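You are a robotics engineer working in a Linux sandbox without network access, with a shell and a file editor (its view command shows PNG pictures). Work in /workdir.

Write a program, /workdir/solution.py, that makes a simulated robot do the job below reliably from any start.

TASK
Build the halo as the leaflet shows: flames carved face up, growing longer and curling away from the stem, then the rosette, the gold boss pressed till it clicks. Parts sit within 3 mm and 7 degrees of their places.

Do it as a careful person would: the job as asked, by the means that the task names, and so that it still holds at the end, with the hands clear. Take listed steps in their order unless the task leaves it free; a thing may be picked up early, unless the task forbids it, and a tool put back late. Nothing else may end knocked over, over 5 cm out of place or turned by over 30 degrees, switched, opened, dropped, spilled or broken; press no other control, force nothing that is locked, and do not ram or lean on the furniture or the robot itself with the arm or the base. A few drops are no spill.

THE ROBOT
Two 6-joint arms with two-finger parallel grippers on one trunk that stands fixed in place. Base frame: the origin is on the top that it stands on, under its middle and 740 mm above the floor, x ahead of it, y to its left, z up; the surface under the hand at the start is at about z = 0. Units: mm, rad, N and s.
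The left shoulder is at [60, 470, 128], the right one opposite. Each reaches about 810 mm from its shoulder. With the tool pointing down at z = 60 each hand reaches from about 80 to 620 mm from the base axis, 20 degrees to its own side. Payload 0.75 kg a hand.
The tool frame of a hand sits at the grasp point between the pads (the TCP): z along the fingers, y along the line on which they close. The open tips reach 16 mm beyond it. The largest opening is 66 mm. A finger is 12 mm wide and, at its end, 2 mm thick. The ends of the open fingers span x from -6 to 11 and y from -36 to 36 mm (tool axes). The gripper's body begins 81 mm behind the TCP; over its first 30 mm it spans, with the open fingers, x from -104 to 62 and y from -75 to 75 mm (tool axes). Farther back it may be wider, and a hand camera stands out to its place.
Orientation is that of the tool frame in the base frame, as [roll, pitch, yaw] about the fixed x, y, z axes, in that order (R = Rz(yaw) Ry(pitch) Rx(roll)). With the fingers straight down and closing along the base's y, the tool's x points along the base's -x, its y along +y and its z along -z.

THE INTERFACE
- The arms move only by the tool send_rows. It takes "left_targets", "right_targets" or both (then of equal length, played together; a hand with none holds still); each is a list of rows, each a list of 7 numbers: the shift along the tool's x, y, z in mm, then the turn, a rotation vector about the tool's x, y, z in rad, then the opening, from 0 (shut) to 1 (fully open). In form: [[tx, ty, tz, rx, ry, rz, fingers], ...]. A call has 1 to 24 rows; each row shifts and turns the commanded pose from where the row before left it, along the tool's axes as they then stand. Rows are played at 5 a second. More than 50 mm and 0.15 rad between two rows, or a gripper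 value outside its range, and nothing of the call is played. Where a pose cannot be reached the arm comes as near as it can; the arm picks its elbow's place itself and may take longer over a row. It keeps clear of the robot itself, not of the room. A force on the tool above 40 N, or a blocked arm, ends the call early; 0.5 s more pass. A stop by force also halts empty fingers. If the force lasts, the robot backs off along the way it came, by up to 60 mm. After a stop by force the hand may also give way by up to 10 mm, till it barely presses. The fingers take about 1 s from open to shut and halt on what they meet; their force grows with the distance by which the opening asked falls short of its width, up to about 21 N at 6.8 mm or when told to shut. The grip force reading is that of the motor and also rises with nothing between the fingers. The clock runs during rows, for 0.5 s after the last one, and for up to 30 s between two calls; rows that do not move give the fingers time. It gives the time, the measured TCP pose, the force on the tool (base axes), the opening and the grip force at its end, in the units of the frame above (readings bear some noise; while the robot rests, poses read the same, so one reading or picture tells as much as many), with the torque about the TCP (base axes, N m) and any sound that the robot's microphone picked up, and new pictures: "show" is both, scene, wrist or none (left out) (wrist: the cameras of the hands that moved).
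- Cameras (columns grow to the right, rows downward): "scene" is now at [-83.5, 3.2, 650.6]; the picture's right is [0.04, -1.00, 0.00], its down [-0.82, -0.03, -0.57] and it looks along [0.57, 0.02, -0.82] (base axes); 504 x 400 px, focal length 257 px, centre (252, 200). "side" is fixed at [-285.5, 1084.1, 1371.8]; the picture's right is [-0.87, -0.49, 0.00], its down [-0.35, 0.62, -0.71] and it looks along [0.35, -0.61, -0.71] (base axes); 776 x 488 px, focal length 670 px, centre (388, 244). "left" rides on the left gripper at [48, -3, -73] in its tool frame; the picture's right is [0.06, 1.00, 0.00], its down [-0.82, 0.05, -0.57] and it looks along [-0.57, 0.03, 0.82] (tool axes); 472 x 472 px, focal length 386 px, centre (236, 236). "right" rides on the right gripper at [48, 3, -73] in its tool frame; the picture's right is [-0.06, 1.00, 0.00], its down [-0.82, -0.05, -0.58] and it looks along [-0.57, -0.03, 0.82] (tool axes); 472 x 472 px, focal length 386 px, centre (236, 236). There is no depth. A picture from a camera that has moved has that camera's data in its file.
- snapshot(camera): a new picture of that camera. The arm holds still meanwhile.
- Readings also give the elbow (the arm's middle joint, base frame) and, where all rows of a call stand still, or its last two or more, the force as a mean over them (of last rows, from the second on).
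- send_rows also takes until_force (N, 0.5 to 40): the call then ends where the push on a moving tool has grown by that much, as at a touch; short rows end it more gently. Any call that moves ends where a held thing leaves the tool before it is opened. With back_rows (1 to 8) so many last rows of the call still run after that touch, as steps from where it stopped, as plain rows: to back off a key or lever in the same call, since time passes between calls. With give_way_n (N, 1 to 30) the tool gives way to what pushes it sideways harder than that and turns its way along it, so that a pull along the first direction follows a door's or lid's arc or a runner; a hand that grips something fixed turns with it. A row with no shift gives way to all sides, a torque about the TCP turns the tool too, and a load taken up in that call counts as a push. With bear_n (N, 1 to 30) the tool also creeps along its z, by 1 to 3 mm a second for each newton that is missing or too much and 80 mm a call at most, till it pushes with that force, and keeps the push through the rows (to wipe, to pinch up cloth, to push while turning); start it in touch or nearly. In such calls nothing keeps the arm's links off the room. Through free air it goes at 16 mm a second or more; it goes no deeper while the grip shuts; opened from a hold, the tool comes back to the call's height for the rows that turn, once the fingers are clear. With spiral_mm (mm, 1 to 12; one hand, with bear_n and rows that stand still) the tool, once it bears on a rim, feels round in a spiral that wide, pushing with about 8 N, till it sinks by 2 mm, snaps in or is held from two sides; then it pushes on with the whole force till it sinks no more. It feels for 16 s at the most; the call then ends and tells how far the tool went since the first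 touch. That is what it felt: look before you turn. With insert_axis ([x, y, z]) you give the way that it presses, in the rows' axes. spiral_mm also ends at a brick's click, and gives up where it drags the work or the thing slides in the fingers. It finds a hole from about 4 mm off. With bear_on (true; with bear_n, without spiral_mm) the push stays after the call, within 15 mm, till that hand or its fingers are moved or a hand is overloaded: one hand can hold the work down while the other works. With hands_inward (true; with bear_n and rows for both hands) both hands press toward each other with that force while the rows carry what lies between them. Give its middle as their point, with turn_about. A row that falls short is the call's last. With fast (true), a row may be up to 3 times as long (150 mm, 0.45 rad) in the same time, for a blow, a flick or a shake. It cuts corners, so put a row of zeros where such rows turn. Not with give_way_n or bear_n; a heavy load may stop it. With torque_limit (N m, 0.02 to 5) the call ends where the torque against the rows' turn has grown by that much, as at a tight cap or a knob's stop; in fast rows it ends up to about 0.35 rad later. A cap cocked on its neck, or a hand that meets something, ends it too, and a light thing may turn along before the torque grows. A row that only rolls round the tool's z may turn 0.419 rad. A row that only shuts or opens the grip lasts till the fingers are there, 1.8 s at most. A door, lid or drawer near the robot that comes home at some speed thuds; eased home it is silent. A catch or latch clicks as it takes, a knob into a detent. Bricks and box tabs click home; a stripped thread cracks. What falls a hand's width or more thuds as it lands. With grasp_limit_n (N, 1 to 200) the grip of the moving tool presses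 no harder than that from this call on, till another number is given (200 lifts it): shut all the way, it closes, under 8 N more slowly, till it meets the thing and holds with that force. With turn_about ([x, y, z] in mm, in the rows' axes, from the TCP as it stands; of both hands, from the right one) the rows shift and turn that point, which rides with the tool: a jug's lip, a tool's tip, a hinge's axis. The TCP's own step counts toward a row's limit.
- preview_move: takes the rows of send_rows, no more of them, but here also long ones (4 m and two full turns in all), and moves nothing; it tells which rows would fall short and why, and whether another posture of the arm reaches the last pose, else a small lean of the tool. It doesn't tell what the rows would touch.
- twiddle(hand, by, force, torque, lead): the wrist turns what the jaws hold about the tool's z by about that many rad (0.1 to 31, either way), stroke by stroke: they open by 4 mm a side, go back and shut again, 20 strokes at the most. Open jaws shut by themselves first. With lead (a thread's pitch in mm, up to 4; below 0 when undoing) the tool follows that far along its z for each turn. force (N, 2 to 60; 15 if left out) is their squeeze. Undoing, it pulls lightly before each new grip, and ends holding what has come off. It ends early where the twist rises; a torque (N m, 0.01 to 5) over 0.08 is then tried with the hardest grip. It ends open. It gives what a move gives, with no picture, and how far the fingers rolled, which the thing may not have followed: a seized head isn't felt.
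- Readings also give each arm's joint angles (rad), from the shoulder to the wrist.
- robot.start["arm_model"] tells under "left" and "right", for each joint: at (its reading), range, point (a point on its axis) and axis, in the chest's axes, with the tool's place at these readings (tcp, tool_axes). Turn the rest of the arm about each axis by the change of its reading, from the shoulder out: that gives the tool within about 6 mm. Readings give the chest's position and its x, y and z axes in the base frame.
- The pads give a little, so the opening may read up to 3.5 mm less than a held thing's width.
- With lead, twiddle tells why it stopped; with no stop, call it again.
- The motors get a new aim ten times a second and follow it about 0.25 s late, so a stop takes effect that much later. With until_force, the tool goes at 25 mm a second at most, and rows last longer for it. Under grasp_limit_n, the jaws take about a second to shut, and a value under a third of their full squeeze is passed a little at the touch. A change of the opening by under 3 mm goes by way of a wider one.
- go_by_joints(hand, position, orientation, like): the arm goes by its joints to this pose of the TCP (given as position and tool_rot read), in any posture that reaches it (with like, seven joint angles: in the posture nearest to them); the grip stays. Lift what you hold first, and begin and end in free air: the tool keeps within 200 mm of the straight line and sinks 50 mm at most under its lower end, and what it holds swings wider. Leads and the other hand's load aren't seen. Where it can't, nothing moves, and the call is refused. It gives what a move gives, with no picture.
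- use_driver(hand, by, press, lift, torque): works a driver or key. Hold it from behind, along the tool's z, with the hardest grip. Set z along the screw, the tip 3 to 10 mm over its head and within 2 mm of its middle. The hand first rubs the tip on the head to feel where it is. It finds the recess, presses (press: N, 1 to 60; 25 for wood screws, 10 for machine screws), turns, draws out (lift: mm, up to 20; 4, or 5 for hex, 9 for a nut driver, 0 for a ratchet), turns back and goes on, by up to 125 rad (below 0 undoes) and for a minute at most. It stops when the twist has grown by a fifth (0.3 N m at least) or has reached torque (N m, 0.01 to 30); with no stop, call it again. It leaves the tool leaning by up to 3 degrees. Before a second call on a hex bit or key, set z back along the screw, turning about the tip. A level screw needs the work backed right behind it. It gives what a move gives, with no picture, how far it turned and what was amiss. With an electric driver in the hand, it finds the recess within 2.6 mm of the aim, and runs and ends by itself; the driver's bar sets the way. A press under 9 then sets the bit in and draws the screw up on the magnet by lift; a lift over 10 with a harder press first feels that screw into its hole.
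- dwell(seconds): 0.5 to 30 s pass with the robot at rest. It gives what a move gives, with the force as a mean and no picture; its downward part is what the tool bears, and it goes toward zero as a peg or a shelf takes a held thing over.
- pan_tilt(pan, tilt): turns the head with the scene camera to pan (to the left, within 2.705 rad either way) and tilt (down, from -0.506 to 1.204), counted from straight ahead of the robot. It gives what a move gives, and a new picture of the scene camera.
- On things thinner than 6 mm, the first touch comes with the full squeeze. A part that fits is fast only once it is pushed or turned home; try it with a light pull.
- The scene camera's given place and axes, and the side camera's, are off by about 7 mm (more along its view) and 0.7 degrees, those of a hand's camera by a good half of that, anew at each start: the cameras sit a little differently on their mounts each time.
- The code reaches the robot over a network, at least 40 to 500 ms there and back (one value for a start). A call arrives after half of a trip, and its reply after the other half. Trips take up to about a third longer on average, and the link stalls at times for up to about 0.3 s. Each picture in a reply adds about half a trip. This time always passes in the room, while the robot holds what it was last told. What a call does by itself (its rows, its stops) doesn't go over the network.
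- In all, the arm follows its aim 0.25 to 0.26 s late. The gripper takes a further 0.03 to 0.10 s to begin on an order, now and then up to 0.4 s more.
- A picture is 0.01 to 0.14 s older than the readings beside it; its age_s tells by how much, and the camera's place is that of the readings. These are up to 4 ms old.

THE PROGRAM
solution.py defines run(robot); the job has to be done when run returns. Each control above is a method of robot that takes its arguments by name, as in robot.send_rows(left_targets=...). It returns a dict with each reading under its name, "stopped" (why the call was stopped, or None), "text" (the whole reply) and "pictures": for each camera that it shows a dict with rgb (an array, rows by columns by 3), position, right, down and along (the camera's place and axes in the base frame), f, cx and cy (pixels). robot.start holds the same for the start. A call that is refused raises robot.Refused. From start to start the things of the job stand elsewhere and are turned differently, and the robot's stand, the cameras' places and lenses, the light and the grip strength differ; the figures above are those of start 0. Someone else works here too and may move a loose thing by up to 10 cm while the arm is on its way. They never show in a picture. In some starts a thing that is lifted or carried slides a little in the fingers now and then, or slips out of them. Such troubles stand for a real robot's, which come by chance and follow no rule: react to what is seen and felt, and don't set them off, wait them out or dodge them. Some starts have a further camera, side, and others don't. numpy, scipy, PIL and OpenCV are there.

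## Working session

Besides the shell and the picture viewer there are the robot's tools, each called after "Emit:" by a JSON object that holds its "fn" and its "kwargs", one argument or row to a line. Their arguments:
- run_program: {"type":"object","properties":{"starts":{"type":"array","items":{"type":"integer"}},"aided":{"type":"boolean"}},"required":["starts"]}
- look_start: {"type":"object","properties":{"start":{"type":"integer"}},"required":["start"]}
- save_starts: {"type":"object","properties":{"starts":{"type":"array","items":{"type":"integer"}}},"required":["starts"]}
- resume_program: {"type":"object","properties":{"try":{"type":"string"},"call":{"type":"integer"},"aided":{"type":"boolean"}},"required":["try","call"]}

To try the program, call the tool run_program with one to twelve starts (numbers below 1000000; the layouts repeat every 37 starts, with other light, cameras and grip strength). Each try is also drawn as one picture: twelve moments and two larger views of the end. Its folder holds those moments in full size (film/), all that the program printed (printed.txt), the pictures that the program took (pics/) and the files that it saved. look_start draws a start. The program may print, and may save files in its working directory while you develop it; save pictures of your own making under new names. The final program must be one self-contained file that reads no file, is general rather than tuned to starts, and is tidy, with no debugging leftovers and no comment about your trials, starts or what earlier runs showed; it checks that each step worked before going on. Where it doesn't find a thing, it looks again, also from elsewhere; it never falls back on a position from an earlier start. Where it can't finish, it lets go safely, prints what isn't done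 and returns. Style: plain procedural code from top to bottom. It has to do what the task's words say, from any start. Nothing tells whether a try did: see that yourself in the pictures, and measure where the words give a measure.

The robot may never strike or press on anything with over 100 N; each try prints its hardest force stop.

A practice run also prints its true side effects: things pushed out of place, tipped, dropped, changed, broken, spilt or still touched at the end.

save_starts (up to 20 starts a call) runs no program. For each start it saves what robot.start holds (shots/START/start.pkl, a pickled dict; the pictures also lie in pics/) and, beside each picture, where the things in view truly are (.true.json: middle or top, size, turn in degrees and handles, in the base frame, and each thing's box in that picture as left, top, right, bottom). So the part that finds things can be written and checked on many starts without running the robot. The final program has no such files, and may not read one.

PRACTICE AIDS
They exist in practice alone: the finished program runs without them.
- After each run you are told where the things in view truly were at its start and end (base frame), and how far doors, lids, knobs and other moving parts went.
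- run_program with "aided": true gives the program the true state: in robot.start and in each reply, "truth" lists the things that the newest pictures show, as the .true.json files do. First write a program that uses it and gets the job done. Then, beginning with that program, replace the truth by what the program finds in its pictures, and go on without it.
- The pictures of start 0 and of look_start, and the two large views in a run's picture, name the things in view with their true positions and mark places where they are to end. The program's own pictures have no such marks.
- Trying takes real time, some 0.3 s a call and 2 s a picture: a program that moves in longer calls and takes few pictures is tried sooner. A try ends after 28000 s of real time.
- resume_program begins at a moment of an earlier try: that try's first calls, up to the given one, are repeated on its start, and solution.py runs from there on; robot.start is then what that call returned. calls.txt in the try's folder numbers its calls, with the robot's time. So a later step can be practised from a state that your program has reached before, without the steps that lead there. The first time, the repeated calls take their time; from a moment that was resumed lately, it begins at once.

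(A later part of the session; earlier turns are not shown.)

View /workdir/v/a.png

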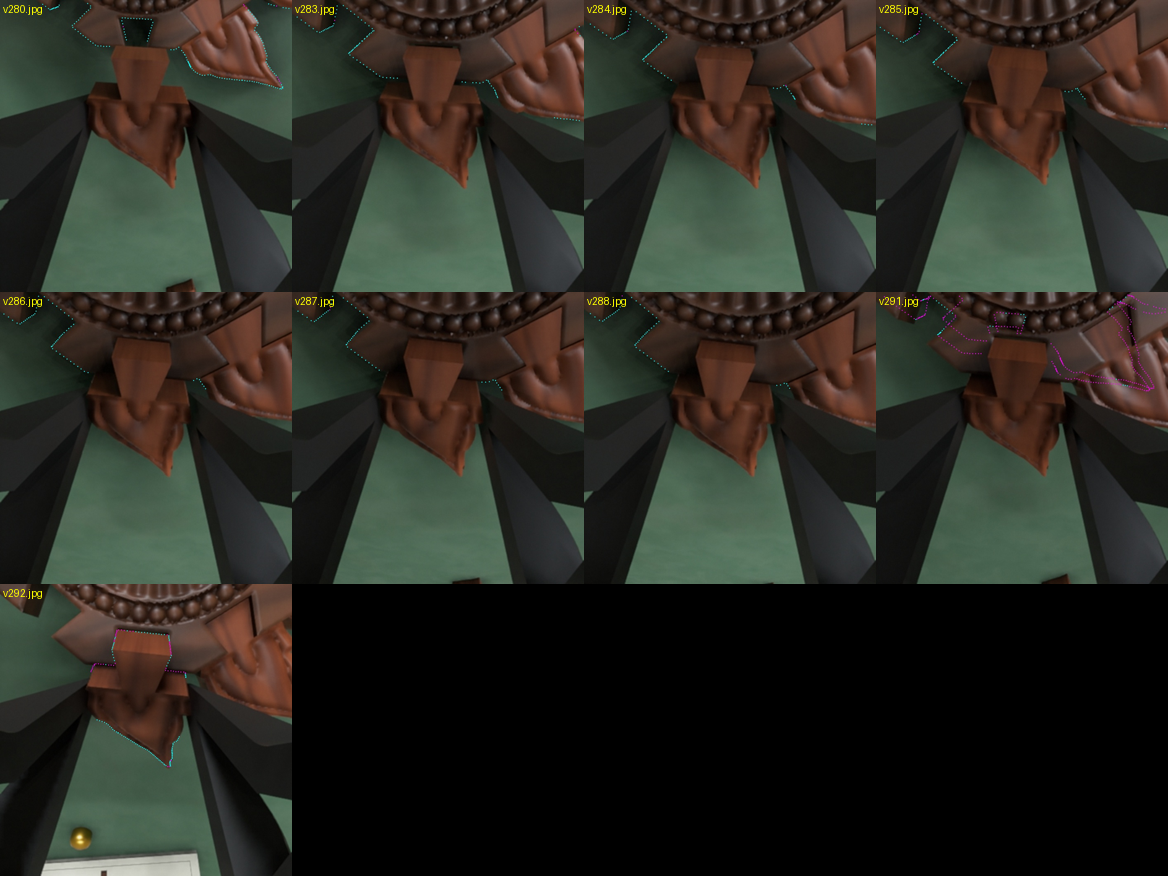

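```bash
cd /workdir && for s in 0 5 6; do echo == $s; awk '/^## [0-9]+ pick/{if(n)print n; n=$4" "$5" "$(NF-7); h=0} /^   sight/{z=$0; sub(/.*\[/,"",z); split(z,a," "); n=n" sz "a[3]} /^   hold/{h++; if(h<=2){z=$0; sub(/vs.*/,"",z); sub(/ *hold /,"",z); n=n" H "z}} END{print n}' runs/022_start$s/log.txt | uniq | cut -c1-170 | head -16; done; grep "cal" runs/022_start{0,5,6}/log.txt | awk -F: '{a[$1]=$0} END{for(k in a) print a[k]}' | cut -c1-220
```

```text
== 0
rosette right right sz -2.0 H 128 0.91 [1.7 0.4 0.3 | 0.4 -0.1 0.2]  H 129 0.91 [-0.0 -0.1 0.3 | -0.7 0.0 -0.0] 
left tiny left sz -0.3 H 155 0.99 [-2.0 -0.3 -0.7 | 0.5 0.7 -3.2]  H 155 1.0 [0.0 0.0 -0.1 | -0.0 -0.3 -0.0] 
disc right right sz 0.4 H 48 1.0 [2.0 -0.2 -0.0 | 0.1 -0.6 -0.2]  H 47 1.0 [0.0 0.0 -0.1 | 0.1 0.1 0.0] 
crown flame right sz -0.8 H 140 0.92 [-0.6 0.5 0.6 | 0.4 0.4 0.1]  H 142 0.93 [0.1 0.1 0.1 | -0.0 -0.3 -0.1] 
crown flame right sz -0.5 sz -0.7
crown flame right sz -0.5
crown flame right sz -0.5 H 181 0.9 [1.1 -1.3 0.3 | 0.1 0.5 0.1]  H 172 0.92 [0.4 -0.3 -0.7 | -1.3 0.6 0.3] 
left long left sz 0.1 sz 0.1 sz 0.0
left long left sz -0.0 sz -0.0 sz 0.1
left long left sz 0.0 sz -0.1 sz 0.2
left long left sz -0.1 sz 0.1 sz 0.1
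left long left sz 0.1 sz -0.2 sz 0.1
left long left sz 0.1 sz 0.1 sz -0.0
left long left sz 0.1 sz -0.2 sz 0.0
left long left sz 0.1 sz 0.1 sz -0.0
left long left sz 0.1 sz 0.1 sz -0.2
== 5
right tiny right sz -1.1 H 147 1.0 [0.1 1.4 -0.2 | -0.1 0.5 -0.1]  H 137 0.97 [0.1 -0.0 -0.1 | -0.2 -0.5 -0.1] 
disc right right sz 0.3 H 100 1.0 [-1.0 -0.1 -0.2 | 0.3 -0.2 -0.0]  H 100 1.0 [-0.0 -0.0 0.0 | -0.2 -0.1 -0.0] 
crown flame right sz 0.8 H 169 0.93 [0.6 0.4 0.4 | -0.6 0.4 0.6]  H 162 0.86 [0.2 -0.1 -0.5 | -0.4 0.4 -0.0] 
crown flame right sz 0.9 H 165 0.91 [0.5 1.4 0.3 | -0.4 0.4 0.2]  H 159 0.86 [0.3 -0.1 -0.5 | -0.5 0.3 -0.0] 
crown flame right sz 1.1 H 165 0.89 [0.7 1.5 0.6 | -0.7 0.4 0.1]  H 169 0.9 [0.2 -0.0 -0.4 | -0.1 0.3 -0.1] 
left long left sz -0.2 H 201 0.99 [0.7 -0.1 -1.0 | -0.2 0.2 0.4]  H 186 0.97 [0.2 0.2 0.0 | 0.8 -0.2 0.0] 
right long right sz 2.5 H 199 1.0 [0.5 0.7 -0.7 | -0.2 -0.2 -0.9]  H 172 0.95 [0.4 -0.0 -0.4 | -0.3 -0.4 -0.0] 
left medium left sz -0.2 H 147 0.88 [-0.5 1.7 -0.9 | 0.3 0.4 -0.5]  H 150 0.89 [-0.3 0.1 -0.1 | 0.4 0.6 -0.1] 
left medium left sz -0.1 H 165 1.0 [0.3 1.1 -0.8 | 0.1 0.6 -0.6]  H 141 0.97 [0.1 0.0 -0.1 | 0.1 -0.2 0.1] 
right medium right sz 1.4 H 164 0.97 [1.9 -0.3 -0.8 | -0.1 0.3 0.5]  H 139 1.0 [-0.0 -0.0 0.0 | -0.2 -0.5 -0.1] 
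left short right sz 1.1 H 189 0.98 [1.5 0.8 0.2 | 0.1 0.9 0.1]  H 175 0.99 [0.1 0.0 -0.2 | 0.1 0.0 0.0] 
right short left sz -0.9 H 153 0.98 [-0.9 4.6 0.3 | 0.7 -0.6 -2.4]  H 139 0.91 [-0.1 -0.1 -0.2 | -0.2 1.0 0.3] 
right short left sz -1.4 H 163 0.97 [0.3 -0.4 0.3 | -0.6 1.2 -0.3]  H 141 0.96 [0.5 0.3 -0.6 | 1.0 -0.3 0.1] 
== 6
rosette right right sz 0.1 H 111 0.91 [1.6 -0.2 -0.1 | 0.1 -0.0 -0.1]  H 111 0.9 [0.0 0.0 -0.0 | -0.0 -0.2 -0.0] 
right medium left sz -0.4 H 181 0.98 [0.3 -3.8 0.3 | -0.8 0.4 0.4]  H 154 0.99 [0.0 -0.0 -0.2 | -0.1 0.1 -0.1] 
disc right right sz -0.1 H 43 1.0 [-1.0 -0.2 0.1 | -0.2 0.4 0.1]  H 44 1.0 [0.0 0.0 -0.1 | 0.1 -0.1 -0.0] 
crown flame right sz -2.4 H 202 1.0 [0.2 -1.9 0.0 | -0.2 0.9 1.1]  H 182 1.0 [0.0 0.0 -0.0 | 0.1 -0.2 0.1] 
left long left sz 1.1 H 207 1.0 [-0.6 -0.9 -0.0 | -0.1 0.5 0.4]  H 179 0.99 [-0.0 -0.0 -0.1 | -0.3 0.2 0.1] 
runs/022_start0/log.txt:   cal 1.09 [ 1.8 -0.5  0.3 -4.3  0.5 -1.5  2.2  0.  -1.3 -0.3  0.2 -0.  -0.9 -0.4  0.   2.8 -0.2  1.1  2.4  1.6  4.3 -0.4 -0.3 -0.2] [197.9  -0.8  15.2]
runs/022_start6/log.txt:   cal 0.73 [ 0.8 -0.2 -0.3 -1.1  2.2  3.   5.3  1.3  3.6 -0.2 -0.   0.1  1.2  0.1  0.3 -2.2 -0.7 -0.6 -2.8  5.4  1.7  0.6 -0.1 -0.1] [199.4  -1.1  18. ]
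runs/022_start5/log.txt:   cal 0.75 [-1.   0.2 -0.1  3.1 -0.5  0.8  2.6  1.9 -4.2  0.1  0.1  0.1 -0.9  0.1 -0.7  2.6  0.6 -0.1 -5.6 -1.7 -4.6 -0.1 -0.   0.1] [200.    2.3 162.2]
```

```bash
cd /workdir && for s in 0 5 6; do grep "^##.*\(insert\|seated\)\|off" runs/022_start$s/log.txt | sed 's/bias.*grasp/G/;s/ flame//' | cut -c1-90; done | sed -n '1,9p;34,200p' | head -130
```

```text
## 120 insert crown right
   off 0 [0.3 1.6 22.4 | 0.6 -0.3 0.0] G [0.9 -1.7 0.3 | -1.0 1.2 0.4]
   off 1 [0.2 0.7 20.8 | 1.5 -0.9 -0.0] G [0.6 -1.8 0.6 | 0.1 0.5 0.4]
   off 2 [1.3 -0.4 14.7 | -0.3 0.4 -0.2] G [1.0 -1.6 0.7 | -0.1 0.9 0.2]
   off 3 [0.5 -0.4 9.7 | -1.3 0.5 0.1] G [0.9 -1.9 0.8 | -1.2 1.1 0.3]
   off 4 [0.6 -0.2 0.2 | -0.4 0.9 0.0] G [1.2 -1.8 1.0 | -1.0 1.7 0.3]
## 129 seated crown 170 0.99 [0.4 -0.1 -1.6 | -0.7 0.3 -0.4]
## 78 insert crown right
   off 0 [0.2 -1.1 22.5 | -0.5 0.1 -0.0] G [0.8 0.7 2.0 | -0.9 0.5 0.4]
   off 5 [0.5 -0.6 15.1 | 0.1 9.2 1.6] G [-0.6 0.5 5.0 | 1.1 11.6 3.7]
   off 6 [0.4 0.0 9.4 | -0.3 2.0 0.1] G [-0.4 0.5 5.4 | 0.8 13.4 3.6]
   off 7 [0.3 0.1 5.8 | 0.3 0.6 -0.6] G [-0.4 0.5 5.5 | 0.7 13.6 3.6]
   off 8 [0.2 1.6 4.6 | 1.0 -0.2 0.3] G [-0.4 0.6 5.4 | 0.9 13.4 3.6]
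   off 9 [0.4 0.0 4.5 | 0.6 0.4 0.5] G [-0.5 0.5 5.6 | 0.7 13.6 3.7]
   off 10 [0.6 0.2 4.3 | 0.5 0.2 0.9] G [-0.5 0.5 5.6 | 0.6 13.7 3.6]
## 153 seated left long 188 0.99 [-0.2 0.2 3.8 | 0.9 2.2 0.2]
## 158 seated left long 179 0.98 [-0.1 0.5 -0.3 | 1.6 -0.9 -0.5]
## 165 insert right long right
   off 0 [-1.1 0.5 18.6 | -0.2 0.1 0.0] G [1.4 1.2 0.3 | -0.2 -0.6 -0.9]
   off 1 [0.2 -0.3 19.2 | -0.0 0.8 -0.1] G [1.4 1.3 0.7 | -0.1 -0.1 -1.0]
   off 2 [0.6 -0.2 9.7 | -0.3 0.8 -0.6] G [1.1 1.3 1.0 | -0.2 0.8 -1.5]
   off 3 [0.3 -0.1 4.1 | -2.2 -0.4 -0.6] G [0.6 1.4 1.5 | -2.2 0.4 -2.2]
   off 4 [-0.3 -0.0 4.7 | -1.1 -0.4 -0.1] G [0.4 1.3 1.5 | -2.7 0.1 -2.4]
   off 5 [-0.3 0.2 4.3 | 0.0 0.3 -0.3] G [0.5 1.4 1.4 | -2.3 0.6 -2.5]
## 177 seated right long 172 0.92 [-0.5 -0.1 -0.7 | -0.5 1.5 -0.2]
## 196 insert left medium left
   off 0 [0.1 -0.3 19.2 | 0.4 -0.1 -0.3] G [1.7 1.4 1.7 | 0.3 0.4 -0.3]
   off 1 [-1.8 -1.6 20.4 | -0.5 2.0 -0.2] G [1.4 1.1 2.6 | -0.5 2.4 0.1]
   off 2 [-1.2 -0.6 6.6 | 0.4 1.7 0.8] G [0.4 0.9 4.0 | 0.3 4.3 1.3]
   off 3 [-0.8 -0.2 4.4 | 1.7 -1.4 1.9] G [-0.1 0.9 4.3 | 1.4 4.0 1.9]
   off 4 [-1.0 -0.3 4.0 | 0.5 -0.9 1.6] G [-0.1 0.9 4.2 | 1.4 3.9 1.9]
   off 5 [-1.2 -0.3 4.4 | 1.3 -0.9 2.1] G [-0.4 0.9 4.5 | 2.2 3.8 2.2]
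## 208 seated left medium 135 0.95 [-0.2 0.3 3.4 | 1.0 -0.3 1.4]
## 213 seated left medium 137 0.96 [-0.3 0.2 1.5 | 0.7 1.4 0.7]
## 218 seated left medium 135 0.94 [-0.3 0.3 1.0 | 1.3 0.8 -0.2]
## 225 insert right medium right
   off 0 [-1.9 0.3 17.2 | -0.1 0.0 0.0] G [-0.1 0.9 1.5 | -0.1 0.2 0.2]
   off 1 [1.1 -1.1 23.6 | -0.3 0.2 -0.0] G [-0.3 0.9 1.8 | -0.1 0.5 0.2]
   off 2 [0.2 0.1 11.0 | -0.4 0.1 -0.3] G [-0.0 1.0 1.6 | -0.5 0.4 0.0]
   off 3 [0.2 -0.0 8.6 | -0.4 -0.5 0.2] G [-0.0 0.9 1.5 | -0.6 0.2 0.0]
   off 4 [0.5 -0.2 5.8 | 0.0 -0.6 0.5] G [-0.0 0.7 1.4 | -0.5 -0.1 0.2]
   off 5 [0.0 -0.3 4.0 | -0.2 -0.4 0.3] G [-0.1 0.7 1.4 | -0.5 -0.2 0.3]
   off 6 [-0.3 -0.6 1.7 | -1.3 -0.8 0.1] G [-0.6 0.3 1.8 | -1.6 -0.7 0.2]
   off 7 [-0.5 -0.7 -1.2 | -1.3 -1.6 0.3] G [-0.6 0.1 1.6 | -2.6 -1.7 0.1]
## 239 seated right medium 135 0.98 [-0.4 -0.2 -0.1 | -0.5 1.1 -1.5]
## 245 insert left short right
   off 0 [1.1 0.6 19.7 | 0.3 0.2 -0.1] G [-0.9 1.3 2.0 | 0.1 1.2 -0.2]
   off 1 [0.6 -1.8 18.0 | -0.1 -1.4 -0.3] G [-0.6 1.4 1.3 | -0.1 -0.1 -0.4]
   off 2 [-4.6 -0.7 15.2 | 0.1 2.4 0.5] G [-1.0 1.5 2.3 | -0.3 1.4 -0.5]
   off 3 [-0.1 -1.0 14.6 | 0.6 0.7 0.1] G [-0.9 1.4 2.1 | -0.1 1.4 -0.4]
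   off 4 [0.1 -0.0 12.1 | 0.1 0.6 -0.1] G [-0.9 1.4 2.2 | -0.1 1.5 -0.4]
   off 5 [-0.1 -0.1 9.9 | -0.1 1.4 -0.8] G [-1.1 1.5 2.4 | -0.5 1.9 -0.5]
   off 6 [0.1 0.1 6.4 | 0.1 1.2 -0.1] G [-1.1 1.4 2.6 | -0.5 2.4 -0.5]
   off 7 [-1.7 0.9 3.4 | 0.8 -1.1 -0.8] G [-3.2 2.1 4.2 | 0.1 0.6 -0.7]
   off 8 [-2.8 0.6 1.9 | 0.3 0.6 -0.3] G [-3.8 2.0 4.9 | 0.1 0.5 -0.3]
   off 9 [-2.9 0.6 2.3 | 0.3 1.1 0.3] G [-4.0 2.0 5.2 | 0.1 0.5 -0.2]
   off 10 [-3.1 0.6 2.7 | 0.2 1.2 0.2] G [-4.2 2.0 5.4 | -0.0 0.6 -0.2]
## 261 seated left short 152 0.98 [-0.3 0.2 -0.1 | -1.0 2.0 0.1]
## 279 insert right short left
   off 0 [-1.8 1.7 18.9 | -0.2 0.1 -0.4] G [3.2 1.2 0.7 | 0.4 1.2 0.0]
   off 1 [-0.1 -0.1 18.9 | 0.6 0.9 0.5] G [3.3 0.9 0.8 | 1.4 1.9 0.7]
   off 2 [-1.0 -1.7 15.2 | -0.2 0.4 -0.5] G [3.3 0.9 0.8 | 1.8 2.2 0.8]
   off 3 [-0.8 -1.0 13.4 | -1.6 4.1 -2.9] G [4.1 1.2 0.2 | 1.0 6.3 -1.3]
   off 4 [-0.3 0.4 14.8 | 0.5 2.4 -0.8] G [2.7 1.4 2.3 | 2.2 8.6 -1.8]
   off 5 [0.6 -1.2 13.3 | -0.1 0.2 0.3] G [2.8 1.2 2.2 | 2.7 8.7 -1.3]
   off 6 [-0.9 -0.9 12.7 | -1.3 0.3 0.7] G [1.3 0.9 3.7 | 2.3 8.6 -1.4]
   off 7 [-2.5 -0.7 12.1 | -0.5 1.0 -0.3] G [-0.1 0.9 5.5 | 2.5 9.4 -1.8]
## 290 insert right short left
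## 92 insert crown right
   off 0 [0.7 1.8 21.6 | 0.5 -0.3 -0.1] G [0.2 -1.0 1.6 | -0.0 0.9 1.6]
   off 1 [-0.4 -0.6 19.8 | -0.0 -0.4 -0.4] G [0.8 -1.1 1.0 | -0.1 0.5 1.6]
   off 2 [-0.1 0.1 16.7 | 0.2 -0.2 0.0] G [0.8 -1.1 1.1 | -0.2 0.6 1.6]
   off 3 [-1.0 -1.1 15.4 | -0.0 -0.0 0.0] G [0.8 -1.1 1.1 | -0.2 0.6 1.6]
   off 4 [-0.1 1.0 16.2 | 0.5 -0.0 0.1] G [0.8 -1.1 1.1 | -0.1 0.6 1.6]
   off 5 [0.1 0.8 16.7 | 0.4 0.0 0.1] G [0.8 -1.1 1.1 | -0.2 0.7 1.6]
   off 6 [1.4 -0.2 14.7 | 0.3 -0.1 0.2] G [0.8 -1.1 1.1 | -0.1 0.6 1.7]
   off 7 [0.6 -0.0 13.8 | -0.1 0.4 -0.1] G [0.7 -1.1 1.3 | -0.4 1.0 1.7]
   off 8 [0.5 -0.2 9.1 | -0.5 0.5 0.4] G [0.7 -1.3 1.6 | -0.9 1.3 1.8]
   off 9 [0.0 0.0 1.2 | 0.9 0.0 0.1] G [0.3 -1.1 1.7 | 0.3 1.0 1.9]
## 107 seated crown 170 1.0 [0.4 -0.1 -0.6 | -0.4 0.5 0.0]
## 113 insert left long left
   off 0 [-0.4 -0.1 22.7 | -0.1 0.2 -0.4] G [-2.5 -1.1 0.4 | -0.3 0.8 1.1]
   off 1 [-1.2 0.3 22.8 | 0.5 0.7 -0.3] G [-2.4 -0.9 0.7 | 0.4 1.2 1.0]
   off 2 [-2.0 -1.6 16.5 | -0.8 0.9 -0.5] G [-2.6 -0.9 1.1 | 0.2 1.7 1.1]
   off 3 [-1.3 -0.8 16.4 | -0.5 0.3 -0.7] G [-2.6 -0.9 1.1 | 0.3 1.7 1.1]
   off 4 [-1.1 -1.5 16.6 | -0.4 1.9 0.0] G [-2.7 -1.0 1.5 | 0.6 3.3 1.5]
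   off 5 [-0.9 -0.8 16.4 | -0.7 0.6 -0.4] G [-2.7 -0.9 1.4 | 0.8 3.3 1.5]
   off 6 [-0.0 -0.9 15.4 | -0.8 0.4 -0.0] G [-2.7 -1.0 1.4 | 0.8 3.3 1.5]
   off 7 [0.0 0.1 13.6 | -0.6 0.2 -0.3] G [-2.7 -1.0 1.4 | 0.7 3.3 1.5]
   off 8 [-0.1 0.0 11.4 | -0.6 0.5 -0.4] G [-2.7 -1.0 1.6 | 0.6 3.5 1.5]
   off 9 [-0.6 0.0 8.8 | -0.5 0.6 -0.4] G [-3.2 -1.0 2.2 | 0.9 3.7 1.7]
   off 10 [-0.4 -0.0 6.4 | -0.8 0.4 -0.2] G [-3.1 -1.0 2.1 | 0.8 3.7 1.7]
   off 11 [-0.5 -0.1 3.8 | -0.7 0.3 -0.3] G [-3.2 -1.0 2.1 | 0.8 3.7 1.7]
   off 12 [-0.4 -0.2 2.1 | -1.3 0.9 -0.6] G [-3.1 -1.1 2.2 | 0.2 4.2 1.6]
   off 13 [-0.2 -0.1 0.9 | -0.9 0.8 -0.6] G [-3.1 -1.1 2.4 | -0.0 4.8 1.7]
## 133 seated left long 182 1.0 [0.3 0.1 0.3 | -0.4 0.2 0.9]
```

```bash
cd /workdir && wc -l p/*.py && cat p/a_base.py p/b_arm.py
```

```text
  204 p/a_base.py
  215 p/b_arm.py
  253 p/c_see.py
  237 p/d_find.py
   52 p/dbg.py
  133 p/e_plan.py
  450 p/f_job.py
 1544 total
"""Builds the flame halo: disc, nine flames, rosette and boss.

Poses are 4x4 matrices in the base frame; lengths are in mm and angles in rad. A part's own frame lies on its
underside: under the middle of a round part, and at a flame's root with x towards its tip.
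"""
import cv2
import numpy as np
from numpy.linalg import inv, norm
from scipy.optimize import least_squares
from scipy.spatial.distance import cdist
from scipy.spatial.transform import Rotation

ARM = {}    # for each hand: joint aim and reading, grip, calibration, and what it holds
ROOM = {}   # the robot, its last reply, the edges of the table and the places of the parts


# ---------------------------------------------------------------- rigid motions

def turn(vector):
    angle = np.sqrt(vector[0] ** 2 + vector[1] ** 2 + vector[2] ** 2)
    if angle < 1e-12:
        return np.eye(3)
    x, y, z = np.asarray(vector) / angle
    cross = np.array([[0, -z, y], [z, 0, -x], [-y, x, 0]])
    return np.eye(3) + np.sin(angle) * cross + (1 - np.cos(angle)) * cross @ cross


def frame(position=(0, 0, 0), axes=np.eye(3)):
    pose = np.eye(4)
    pose[:3, :3], pose[:3, 3] = axes, position
    return pose


def shift(x, y, z):
    return frame((x, y, z))


def rx(angle):
    c, s = np.cos(angle), np.sin(angle)
    return np.array([[1, 0, 0, 0], [0, c, -s, 0], [0, s, c, 0], [0, 0, 0, 1]])


def ry(angle):
    c, s = np.cos(angle), np.sin(angle)
    return np.array([[c, 0, s, 0], [0, 1, 0, 0], [-s, 0, c, 0], [0, 0, 0, 1]])


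def rz(angle):
    c, s = np.cos(angle), np.sin(angle)
    return np.array([[c, -s, 0, 0], [s, c, 0, 0], [0, 0, 1, 0], [0, 0, 0, 1]])


def flat(x, y, angle):
    return shift(x, y, 0) @ rz(angle)


def lifted(pose, height):
    return shift(0, 0, height) @ pose


def apply(pose, points):
    return np.asarray(points, float) @ pose[:3, :3].T + pose[:3, 3]


def heading(pose):
    return np.arctan2(pose[1, 0], pose[0, 0])


def level(pose):
    return flat(pose[0, 3], pose[1, 3], heading(pose))


def slant(pose):
    return np.arccos(min(pose[2, 2], 1))


def twist(pose):
    """A pose as six numbers: its shift and its rotation vector."""
    return np.r_[pose[:3, 3], Rotation.from_matrix(pose[:3, :3]).as_rotvec()]


def gap(a, b):
    """Shift and rotation vector from pose b to pose a, in base axes."""
    return twist(frame(a[:3, 3] - b[:3, 3], a[:3, :3] @ b[:3, :3].T))


# ---------------------------------------------------------------- the parts

DISC, ROSETTE, BOSS = 'disc', 'rosette', 'boss'

# Flame bodies seen from above, carved face up, as they sit left of the crown.
FLAME_BODY = {
    'crown': [(0, -17.9), (16.3, -20.2), (20.5, -20.4), (24.8, -19.8), (27, -16.6), (32.9, -16.1), (40.1, -14.2),
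              (51.7, -9.5), (53.7, -7.4), (77.5, -1.7), (80.2, -0.6), (80.2, 0.6), (77.5, 1.7), (53.7, 7.4),
              (51.7, 9.5), (40.1, 14.2), (32.9, 16.1), (27, 16.6), (24.8, 19.8), (20.5, 20.4), (16.3, 20.2),
              (0, 17.9)],
    'long': [(0, -17.5), (7.1, -19.6), (13.6, -21.1), (15.4, -21.2), (16.9, -18.4), (23.7, -20.1), (29, -20.6),
             (39.2, -20.6), (40.7, -19.4), (48.7, -21), (58.9, -24.2), (61.4, -24.1), (67.3, -26), (67, -24.4),
             (50.4, -10.5), (47.6, -7), (35.8, 5.1), (32.1, 8.2), (27.7, 11.1), (26.3, 14.3), (25, 15.4),
             (20.9, 17.4), (16.3, 18.4), (6.1, 17.8), (3.8, 18.7), (0, 17.7)],
    'medium': [(0, -17.5), (5.8, -19.6), (11.3, -21.1), (12.5, -21.1), (13.7, -18.3), (18.2, -19.6), (22.1, -20.1),
               (31.8, -19.8), (33.3, -18.5), (39.2, -19.3), (45.6, -21.2), (54.6, -22.4), (54.9, -21.9), (54.8, -21),
               (48.2, -15.4), (41.1, -8.7), (29.6, 5.5), (26.5, 8.6), (22.9, 11.1), (21.7, 14.5), (20.4, 15.5),
               (17.7, 17.2), (13.7, 18.4), (7.1, 17.7), (1.7, 18.4), (0, 17.2)],
    'short': [(0, -18.2), (5.2, -20.1), (9, -21.3), (10.1, -21.3), (11, -18.5), (16, -19.9), (20.6, -19.8),
              (25.8, -18.9), (26.9, -17.4), (32, -17.7), (37.1, -18.8), (40.9, -18.2), (44.3, -19.1), (44.2, -17.2),
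              (33.6, -7.1), (31.1, -3.1), (22.3, 8.7), (18.5, 11.9), (17.2, 15.8), (13.4, 18.2), (10.7, 18.7),
              (7.1, 18.2), (1.7, 18.7), (0, 17.8)],
    'tiny': [(0, -18.1), (5.5, -20.6), (7.5, -21), (8, -18.7), (14.3, -19.2), (19.1, -17.4), (20.1, -15.9),
             (24.4, -15.7), (28.7, -16), (30.2, -15), (32.9, -15), (33.1, -13.5), (25, -5), (16.5, 9.6),
             (13.8, 12.3), (13, 15.9), (10.6, 18.1), (8.2, 18.9), (2.9, 17.9), (1.9, 18.8), (0, 17.7)]}


def edge_samples(low, top, step):
    """Points, with their directions, along the lower, upper and jutting upright edges of a solid."""
    sense = np.sign(cv2.contourArea(low[:, :2].astype(np.float32), True))
    points, ways = [], []
    for i in range(len(low)):
        edges = [(ring[i - 1], ring[i]) for ring in (low, top)]
        before, after = low[i - 1] - low[i - 2], low[i] - low[i - 1]
        if sense * np.cross(before, after)[2] > 0.3 * norm(before) * norm(after):
            edges.append((low[i - 1], top[i - 1]))
        for a, b in edges:
            count = max(1, round(norm(b - a) / step))
            points += [a + (b - a) * (k + 0.5) / count for k in range(count)]
            ways += [(b - a) / norm(b - a)] * count
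    return np.c_[points, ways]


def model_of(solids, step=1.0):
    """A model made of solids, each given by its lower and its upper ring of corners."""
    samples = np.concatenate([edge_samples(low, top, step) for low, top in solids])
    moments = cv2.moments(solids[0][0][:, :2].astype(np.float32))
    centre = np.array([moments['m10'] / moments['m00'], moments['m01'] / moments['m00'], 7])
    rim = samples[samples[:, 2] == 0, :3]
    footprint = np.concatenate([rim[::4]] + [rim[::12] * k + centre * [1, 1, 0] * (1 - k) for k in (0.3, 0.65)])
    return dict(solids=solids, points=samples[:, :3], ways=samples[:, 3:], centre=centre, area=moments['m00'],
                footprint=footprint)


def prism(outline, height):
    outline = np.array(outline, float)[:, :2]
    return np.c_[outline, np.zeros(len(outline))], np.c_[outline, np.broadcast_to(height, len(outline))]


def circle(radius, z, count=24):
    angles = np.arange(count) * 2 * np.pi / count
    return np.c_[radius * np.cos(angles), radius * np.sin(angles), np.full(count, z)]


def flame_model(size, side):
    tenon = [(0, 16), (0, 5.68), (-14.15, 9.2), (-14.15, -9.2), (0, -5.68), (0, -16)]
    heights = [14.8, 16, 16, 16, 16, 14.8] + [13.6] * len(FLAME_BODY[size])
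    return model_of([prism(np.array(tenon + FLAME_BODY[size]) * [1, side], heights)])


def disc_model():
    side = [(65, -21.12, 0), (65, -6.02, 0), (50.98, -9.55, 0), (50.98, 9.55, 0), (65, 6.02, 0)]
    rim = [corner[:2] for k in range(-4, 5) for corner in apply(rz(k * np.pi / 5), side)]
    stem = [(-65, 21.12), (-65.1, 16.83), (-71.33, 15.54), (-95.06, 10.97), (-117, 11)]
    return model_of([prism(rim + stem + [(x, -y) for x, y in stem[:0:-1]], 15.2)], 1.5)


def rosette_model():
    angles = np.linspace(-1.24, 1.24, 9)[:-1]
    petal = np.c_[18 + 9.2 * np.cos(angles), 9.2 * np.sin(angles), 0 * angles]
    return model_of([prism(np.concatenate([apply(rz(k * np.pi / 4), petal) for k in range(8)]), 10.6)], 1.2)


def boss_model():
    rings = [circle(*ring) for ring in ((11.05, 0), (11.05, 8.5), (10.2, 11.7), (7.8, 14.5), (4.2, 16.4))]
    return model_of(list(zip(rings, rings[1:])))


def list_parts():
    """All parts in the leaflet's order: model, place on the disc, and how each is gripped and fitted.

    grip is where the fingertips go, width what they hold there, entry the height of the underside where it meets
    the slot or the peg, nose the point that enters, and turns the number of ways in which the part fits.
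    """
    parts = {DISC: dict(disc_model(), place=np.eye(4), grip=(0, 0, 20), width=8, turns=1)}
    for k, size in enumerate(FLAME_BODY):
        for side, word in ((1, 'left '), (-1, 'right ')) if k else ((0, ''),):
            parts[f'{word}{size} flame'] = dict(
                flame_model(size, side or 1), place=rz(side * k * np.pi / 5) @ shift(65.4, 0, 0),
                grip=(12.5, -1.2 * side, 2.5), width=40, entry=16, nose=(-5, 0, 0), turns=1)
    parts[ROSETTE] = dict(rosette_model(), place=shift(0, 0, 16), grip=(0, 0, 2.5), width=52, entry=38,
                          nose=(0, 0, 0), turns=8)
    parts[BOSS] = dict(boss_model(), place=shift(0, 0, 29), grip=(0, 0, 3.5), width=22, entry=38,
                       nose=(0, 0, 0), turns=12)
    return parts


PART = list_parts()
ORDER = list(PART)[1:]
FLAMES = ORDER[:-2]


def halo_model(names):
    """The disc with these parts in their places."""
    return model_of([tuple(apply(PART[name]['place'], ring) for ring in solid)
                     for name in [DISC, *names] for solid in PART[name]['solids']], 1.5)


# ---------------------------------------------------------------- the arms

SIDE = {'left': 1, 'right': -1}
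SHOULDER = {hand: np.array([60., 470 * side, 128]) for hand, side in SIDE.items()}
UPPER_ARM, FOREARM, WRIST, CRANK = 305.9, 300.0, 199.7, 0.1974
JOINT_LOW = np.array([-3.0, -1.8, 0.5, -1.5, 0.2, -2.94])
JOINT_HIGH = np.array([3.0, 1.2, 3.05, 1.5, 2.18, 2.94])
DOWN = np.diag([-1., 1, -1, 1])     # tool pointing down
TIP = shift(3.5, 0, 16)             # between the fingertips, in the tool frame
FULL_OPENING = 66
TRAVEL_HEIGHT = 62                  # of the fingertips
HAND_SHAPE = np.array([(x, side * y, z) for side in (1, -1) for x, y, z in (
    (-2, 30, 16), (9, 30, 16), (3, 10, 16), (-15, 48, -20), (15, 48, -20), (-22, 70, -60), (0, 72, -60), (22, 70, -60),
    (62, 12, -75), (40, 30, -80), (62, 12, -111), (-60, 25, -100), (-104, 12, -111), (-104, 12, -150),
    (50, 50, -200), (-50, 50, -200))])


def forward(hand, q):
    return (frame(SHOULDER[hand]) @ rz(q[0]) @ ry(q[1] + CRANK) @ shift(0, 0, UPPER_ARM) @ ry(q[2] - CRANK)
            @ shift(0, 0, FOREARM) @ rz(q[3]) @ ry(q[4]) @ rz(q[5]) @ shift(0, 0, WRIST))


def inverse(hand, pose):
    w = pose[:3, 3] - WRIST * pose[:3, 2] - SHOULDER[hand]
    waist = np.arctan2(w[1], w[0])
    elbow = np.arccos(np.clip((w @ w - UPPER_ARM ** 2 - FOREARM ** 2) / (2 * UPPER_ARM * FOREARM), -1, 1))
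    up = (np.arctan2(np.hypot(w[0], w[1]), w[2])
          - np.arctan2(FOREARM * np.sin(elbow), UPPER_ARM + FOREARM * np.cos(elbow)))
    m = (rz(waist) @ ry(up + elbow)).T @ pose
    return np.array([waist, up - CRANK, elbow + CRANK, np.arctan2(m[1, 2], m[0, 2]),
                     np.arccos(np.clip(m[2, 2], -1, 1)), np.arctan2(m[2, 1], -m[2, 0])])


def tool_at(hand, q):
    """Where the tool truly is when the joints read q."""
    return forward(hand, q + ARM[hand]['calibration'][:6])


def tool(hand):
    return tool_at(hand, ARM[hand]['q'])


def joints_for(hand, pose):
    return inverse(hand, pose) - ARM[hand]['calibration'][:6]


def mount(hand, calibration=None):
    """The hand camera's pose in the tool frame."""
    c = ARM[hand]['calibration'] if calibration is None else calibration
    return ARM[hand]['mount'] @ frame(c[6:9], turn(c[9:]))


def azimuth(hand, point):
    return np.arctan2(point[1] - SHOULDER[hand][1], point[0] - SHOULDER[hand][0])


def read_pose(reply, hand):
    return frame(reply[hand + '_position'], Rotation.from_euler('xyz', reply[hand + '_tool_rot']).as_matrix())


def camera_pose(picture):
    return frame(picture['position'], np.array([picture['right'], picture['down'], picture['along']]).T)


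def opening(hand):
    return ROOM['reply'][hand + '_opening']


def clear(points, spare=0):
    """Whether points keep off the table, the mast, the shoulders, the walls and the leaning leaflets."""
    x, y, z = points.T
    mast = np.hypot(x + 0.3 * np.maximum(z - 95, 0), y) - np.interp(z, (20, 40), (54, 32))
    shoulder = np.hypot(x - 60, abs(y) - 470) - np.interp(z, (95, 135), (93, 62))
    behind = np.minimum(np.interp(y, *ROOM['foot']) + 0.65 * z, ROOM['back wall']) - x - 8
    return z.min() > -8 and min(mast.min(), shoulder.min(), behind.min(), y.min() - ROOM['right wall'] - 8) > spare


def allowed(hand, q, spare=0):
    """Whether the arm may take these joint angles, with so many mm to spare."""
    return (min((q - JOINT_LOW).min(), (JOINT_HIGH - q).min()) > 0.015 * spare
            and clear(apply(tool_at(hand, q), HAND_SHAPE), spare)
            and clear(apply(forward(hand, q), HAND_SHAPE[6:]) + [0, 0, 4], spare - 2))


def raised(pose):
    return lifted(pose, max(0, TRAVEL_HEIGHT - (pose @ TIP)[2, 3]))


def reaches(hand, pose, spare=0):
    """Whether the tool can come down to a pose from the travel height."""
    return all(allowed(hand, joints_for(hand, p), spare) for p in (pose, raised(pose)))


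def send(hand, aims, still=2, look=False, **options):
    """Plays joint aims as rows of tool steps. Tells whether all of them were played."""
    arm = ARM[hand]
    poses = [forward(hand, q) for q in [arm['aim'], *aims]]
    steps = [twist(inv(a) @ b).tolist() for a, b in zip(poses, poses[1:])] + [[0.] * 6] * still
    rows = [step + [min(arm['grip'] / FULL_OPENING, 1.)] for step in steps]
    arm['aim'], complete = ([arm['aim'], *aims])[-1], True
    while rows and complete:
        show = 'wrist' if look and len(rows) <= 24 else 'none'
        reply = ROOM['robot'].send_rows(**{hand + '_targets': rows[:24]}, show=show, **options)
        rows, complete = rows[24:], not reply['stopped'] and 'out of reach' not in reply['text']
        ROOM['reply'], arm['q'] = reply, inverse(hand, read_pose(reply, hand))
        ROOM['clicked'] |= 'click' in reply['text']
        dbg_call(hand, reply, complete) #dbg
    if hand in reply.get('pictures', {}):
        arm['q'] = inverse(hand, camera_pose(reply['pictures'][hand]) @ inv(arm['mount']))
    if not complete:
        arm['aim'], arm['aim known'] = arm['q'], False
    return complete


def set_grip(hand, width, look=False):
    ARM[hand]['grip'] = float(width)
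    return send(hand, [], still=5, look=look)


def line(hand, start, end, step):
    """Joint angles along a straight line of the tool; the wrist rolls evenly and never through its end stop."""
    ends = []
    for q in (start, end):
        pose = forward(hand, q)
        lean = twist(pose @ rz(q[0] - q[5]) @ DOWN)[3:]
        ends.append(np.r_[pose[:3, 3], lean, q[0] - azimuth(hand, pose[:3, 3]), q[5]])
    change = ends[1] - ends[0]
    count = int(max(norm(change[:3]) / step, norm(gap(forward(hand, start), forward(hand, end))[3:]) / 0.12,
                    abs(change[7] - (end[0] - start[0])) / 0.12)) + 1
    between = [ends[0] + change * k / count for k in range(1, count)]
    return [inverse(hand, frame(v[:3], turn(v[3:6])) @ DOWN @ rz(v[7] - v[6] - azimuth(hand, v)))
            for v in between] + [end]


def slack(q, sense):
    """How far the aim of each joint has to lead it, for friction and weight, when it moves in this sense."""
    load = 6.29 * np.sin(q[1] + CRANK) + 3.81 * np.sin(q[1] + q[2])
    return np.where(sense > 0, [2.5, 5 - 1.6 * load, 3.5, 1.5, 3, 4], [-2, -3 - 4 * load, -11, -1.5, -8, -4]) / 1000


def drive(hand, path, **options):
    """Takes the joints along a path, each aim leading by its joint's slack, and eases into the end."""
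    arm = ARM[hand]
    before, end = [arm['q'], *path][-2:]
    length = norm(gap(forward(hand, before), forward(hand, end)) * [1, 1, 1, 200, 200, 200])
    path = path[:-1] + [end + (before - end) * left / length for left in (12, 5, 1.5) if left < 0.7 * length] + [end]
    aim, reached, aims = arm['aim'], arm['q'], []
    run = np.zeros(6) #dbg
    for q in path:
        change = q - reached
        moving = abs(change) > 0.0015
        new = np.where(moving, q + slack(q, change), aim)
        reached = np.where(moving, q, reached)
        run = np.where(moving, np.where(run * change > 0, run + change, change), run) #dbg
        step = gap(forward(hand, new), forward(hand, aim))
        count = int(max(norm(step[:3]) / 47, norm(step[3:]) / 0.14)) + 1
        aims += [aim + (new - aim) * (k + 1) / count for k in range(count)]
        aim = new
    complete = send(hand, aims, **options)
    dbg_miss(hand, end, run) #dbg
    return complete


def move(hand, pose, step=15, **options):
    return drive(hand, line(hand, ARM[hand]['q'], joints_for(hand, pose), step), **options)


def travel(hand, pose, **options):
    """Goes up, across and down to a pose; by way of the open table where the straight way is not clear."""
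    other = 'left' if hand == 'right' else 'right'
    if not ARM[other]['parked']:
        park(other)
    ARM[hand]['parked'] = False
    up, over = joints_for(hand, raised(tool(hand))), joints_for(hand, raised(pose))
    step = 30 if ARM[hand]['hold'] is not None else 42
    routes = [[up, over]]
    for x, y in ((280, 120), (330, 270)):
        hub = joints_for(hand, shift(x, SIDE[hand] * y, TRAVEL_HEIGHT + 20) @ DOWN)
        routes.append([up, np.r_[hub[:5], up[5]], np.r_[hub[:5], over[5]], over])
    paths = [[q for a, b in zip(route, route[1:]) for q in line(hand, a, b, step)] for route in routes]
    path = min(paths, key=lambda p: sum(not allowed(hand, q, -2) for q in p))
    path = line(hand, ARM[hand]['q'], up, 15) + path
    if raised(pose)[2, 3] > pose[2, 3] + 1:
        path += [over] + line(hand, over, joints_for(hand, pose), 15)
    return drive(hand, path, **options)


def park(hand):
    """Takes a hand up and aside, clear of the work and of the head camera's view."""
    arm, other = ARM[hand], 'left' if hand == 'right' else 'right'
    was_parked, ARM[other]['parked'] = ARM[other]['parked'], True
    travel(hand, shift(250, 430 * SIDE[hand], 230) @ DOWN, still=0)
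    arm['parked'], ARM[other]['parked'] = True, was_parked
    if not arm['aim known']:
        pose = forward(hand, arm['aim'])
        reply = ROOM['robot'].go_by_joints(hand=hand, position=pose[:3, 3].tolist(),
                                           orientation=Rotation.from_matrix(pose[:3, :3]).as_euler('xyz').tolist(),
                                           like=list(ROOM['reply'][hand + '_joint angles']))
        ROOM['reply'], arm['q'], arm['aim known'] = reply, inverse(hand, read_pose(reply, hand)), True
        dbg_call(hand, reply, True) #dbg


def stir(hand, pose, width, calm=0, **options):
    """Eases the tool to a pose while the wrist stirs by so many mm, after some calm rows, to work past friction."""
    q = joints_for(hand, pose)
    start = ARM[hand]['aim']
    end = q + 0.6 * slack(q, np.ones(6)) + 0.4 * slack(q, -np.ones(6)) - [0, 0, 0.004, 0, 0, 0]
    aims, rows = [], 15 + calm
    for row in range(1, rows + 1):
        size = width / WRIST * np.interp(row, (calm, calm + 3, rows - 4, rows), (0, 1, 1, 0))
        circling = np.array([0, 0, 0, np.sin(1.2 * row), np.sin(0.85 * row), np.sin(row + 1)])
        aims.append(start + (end - start) * min(1, row / 8) + size * circling)
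    return send(hand, aims, still=0, **options)
```

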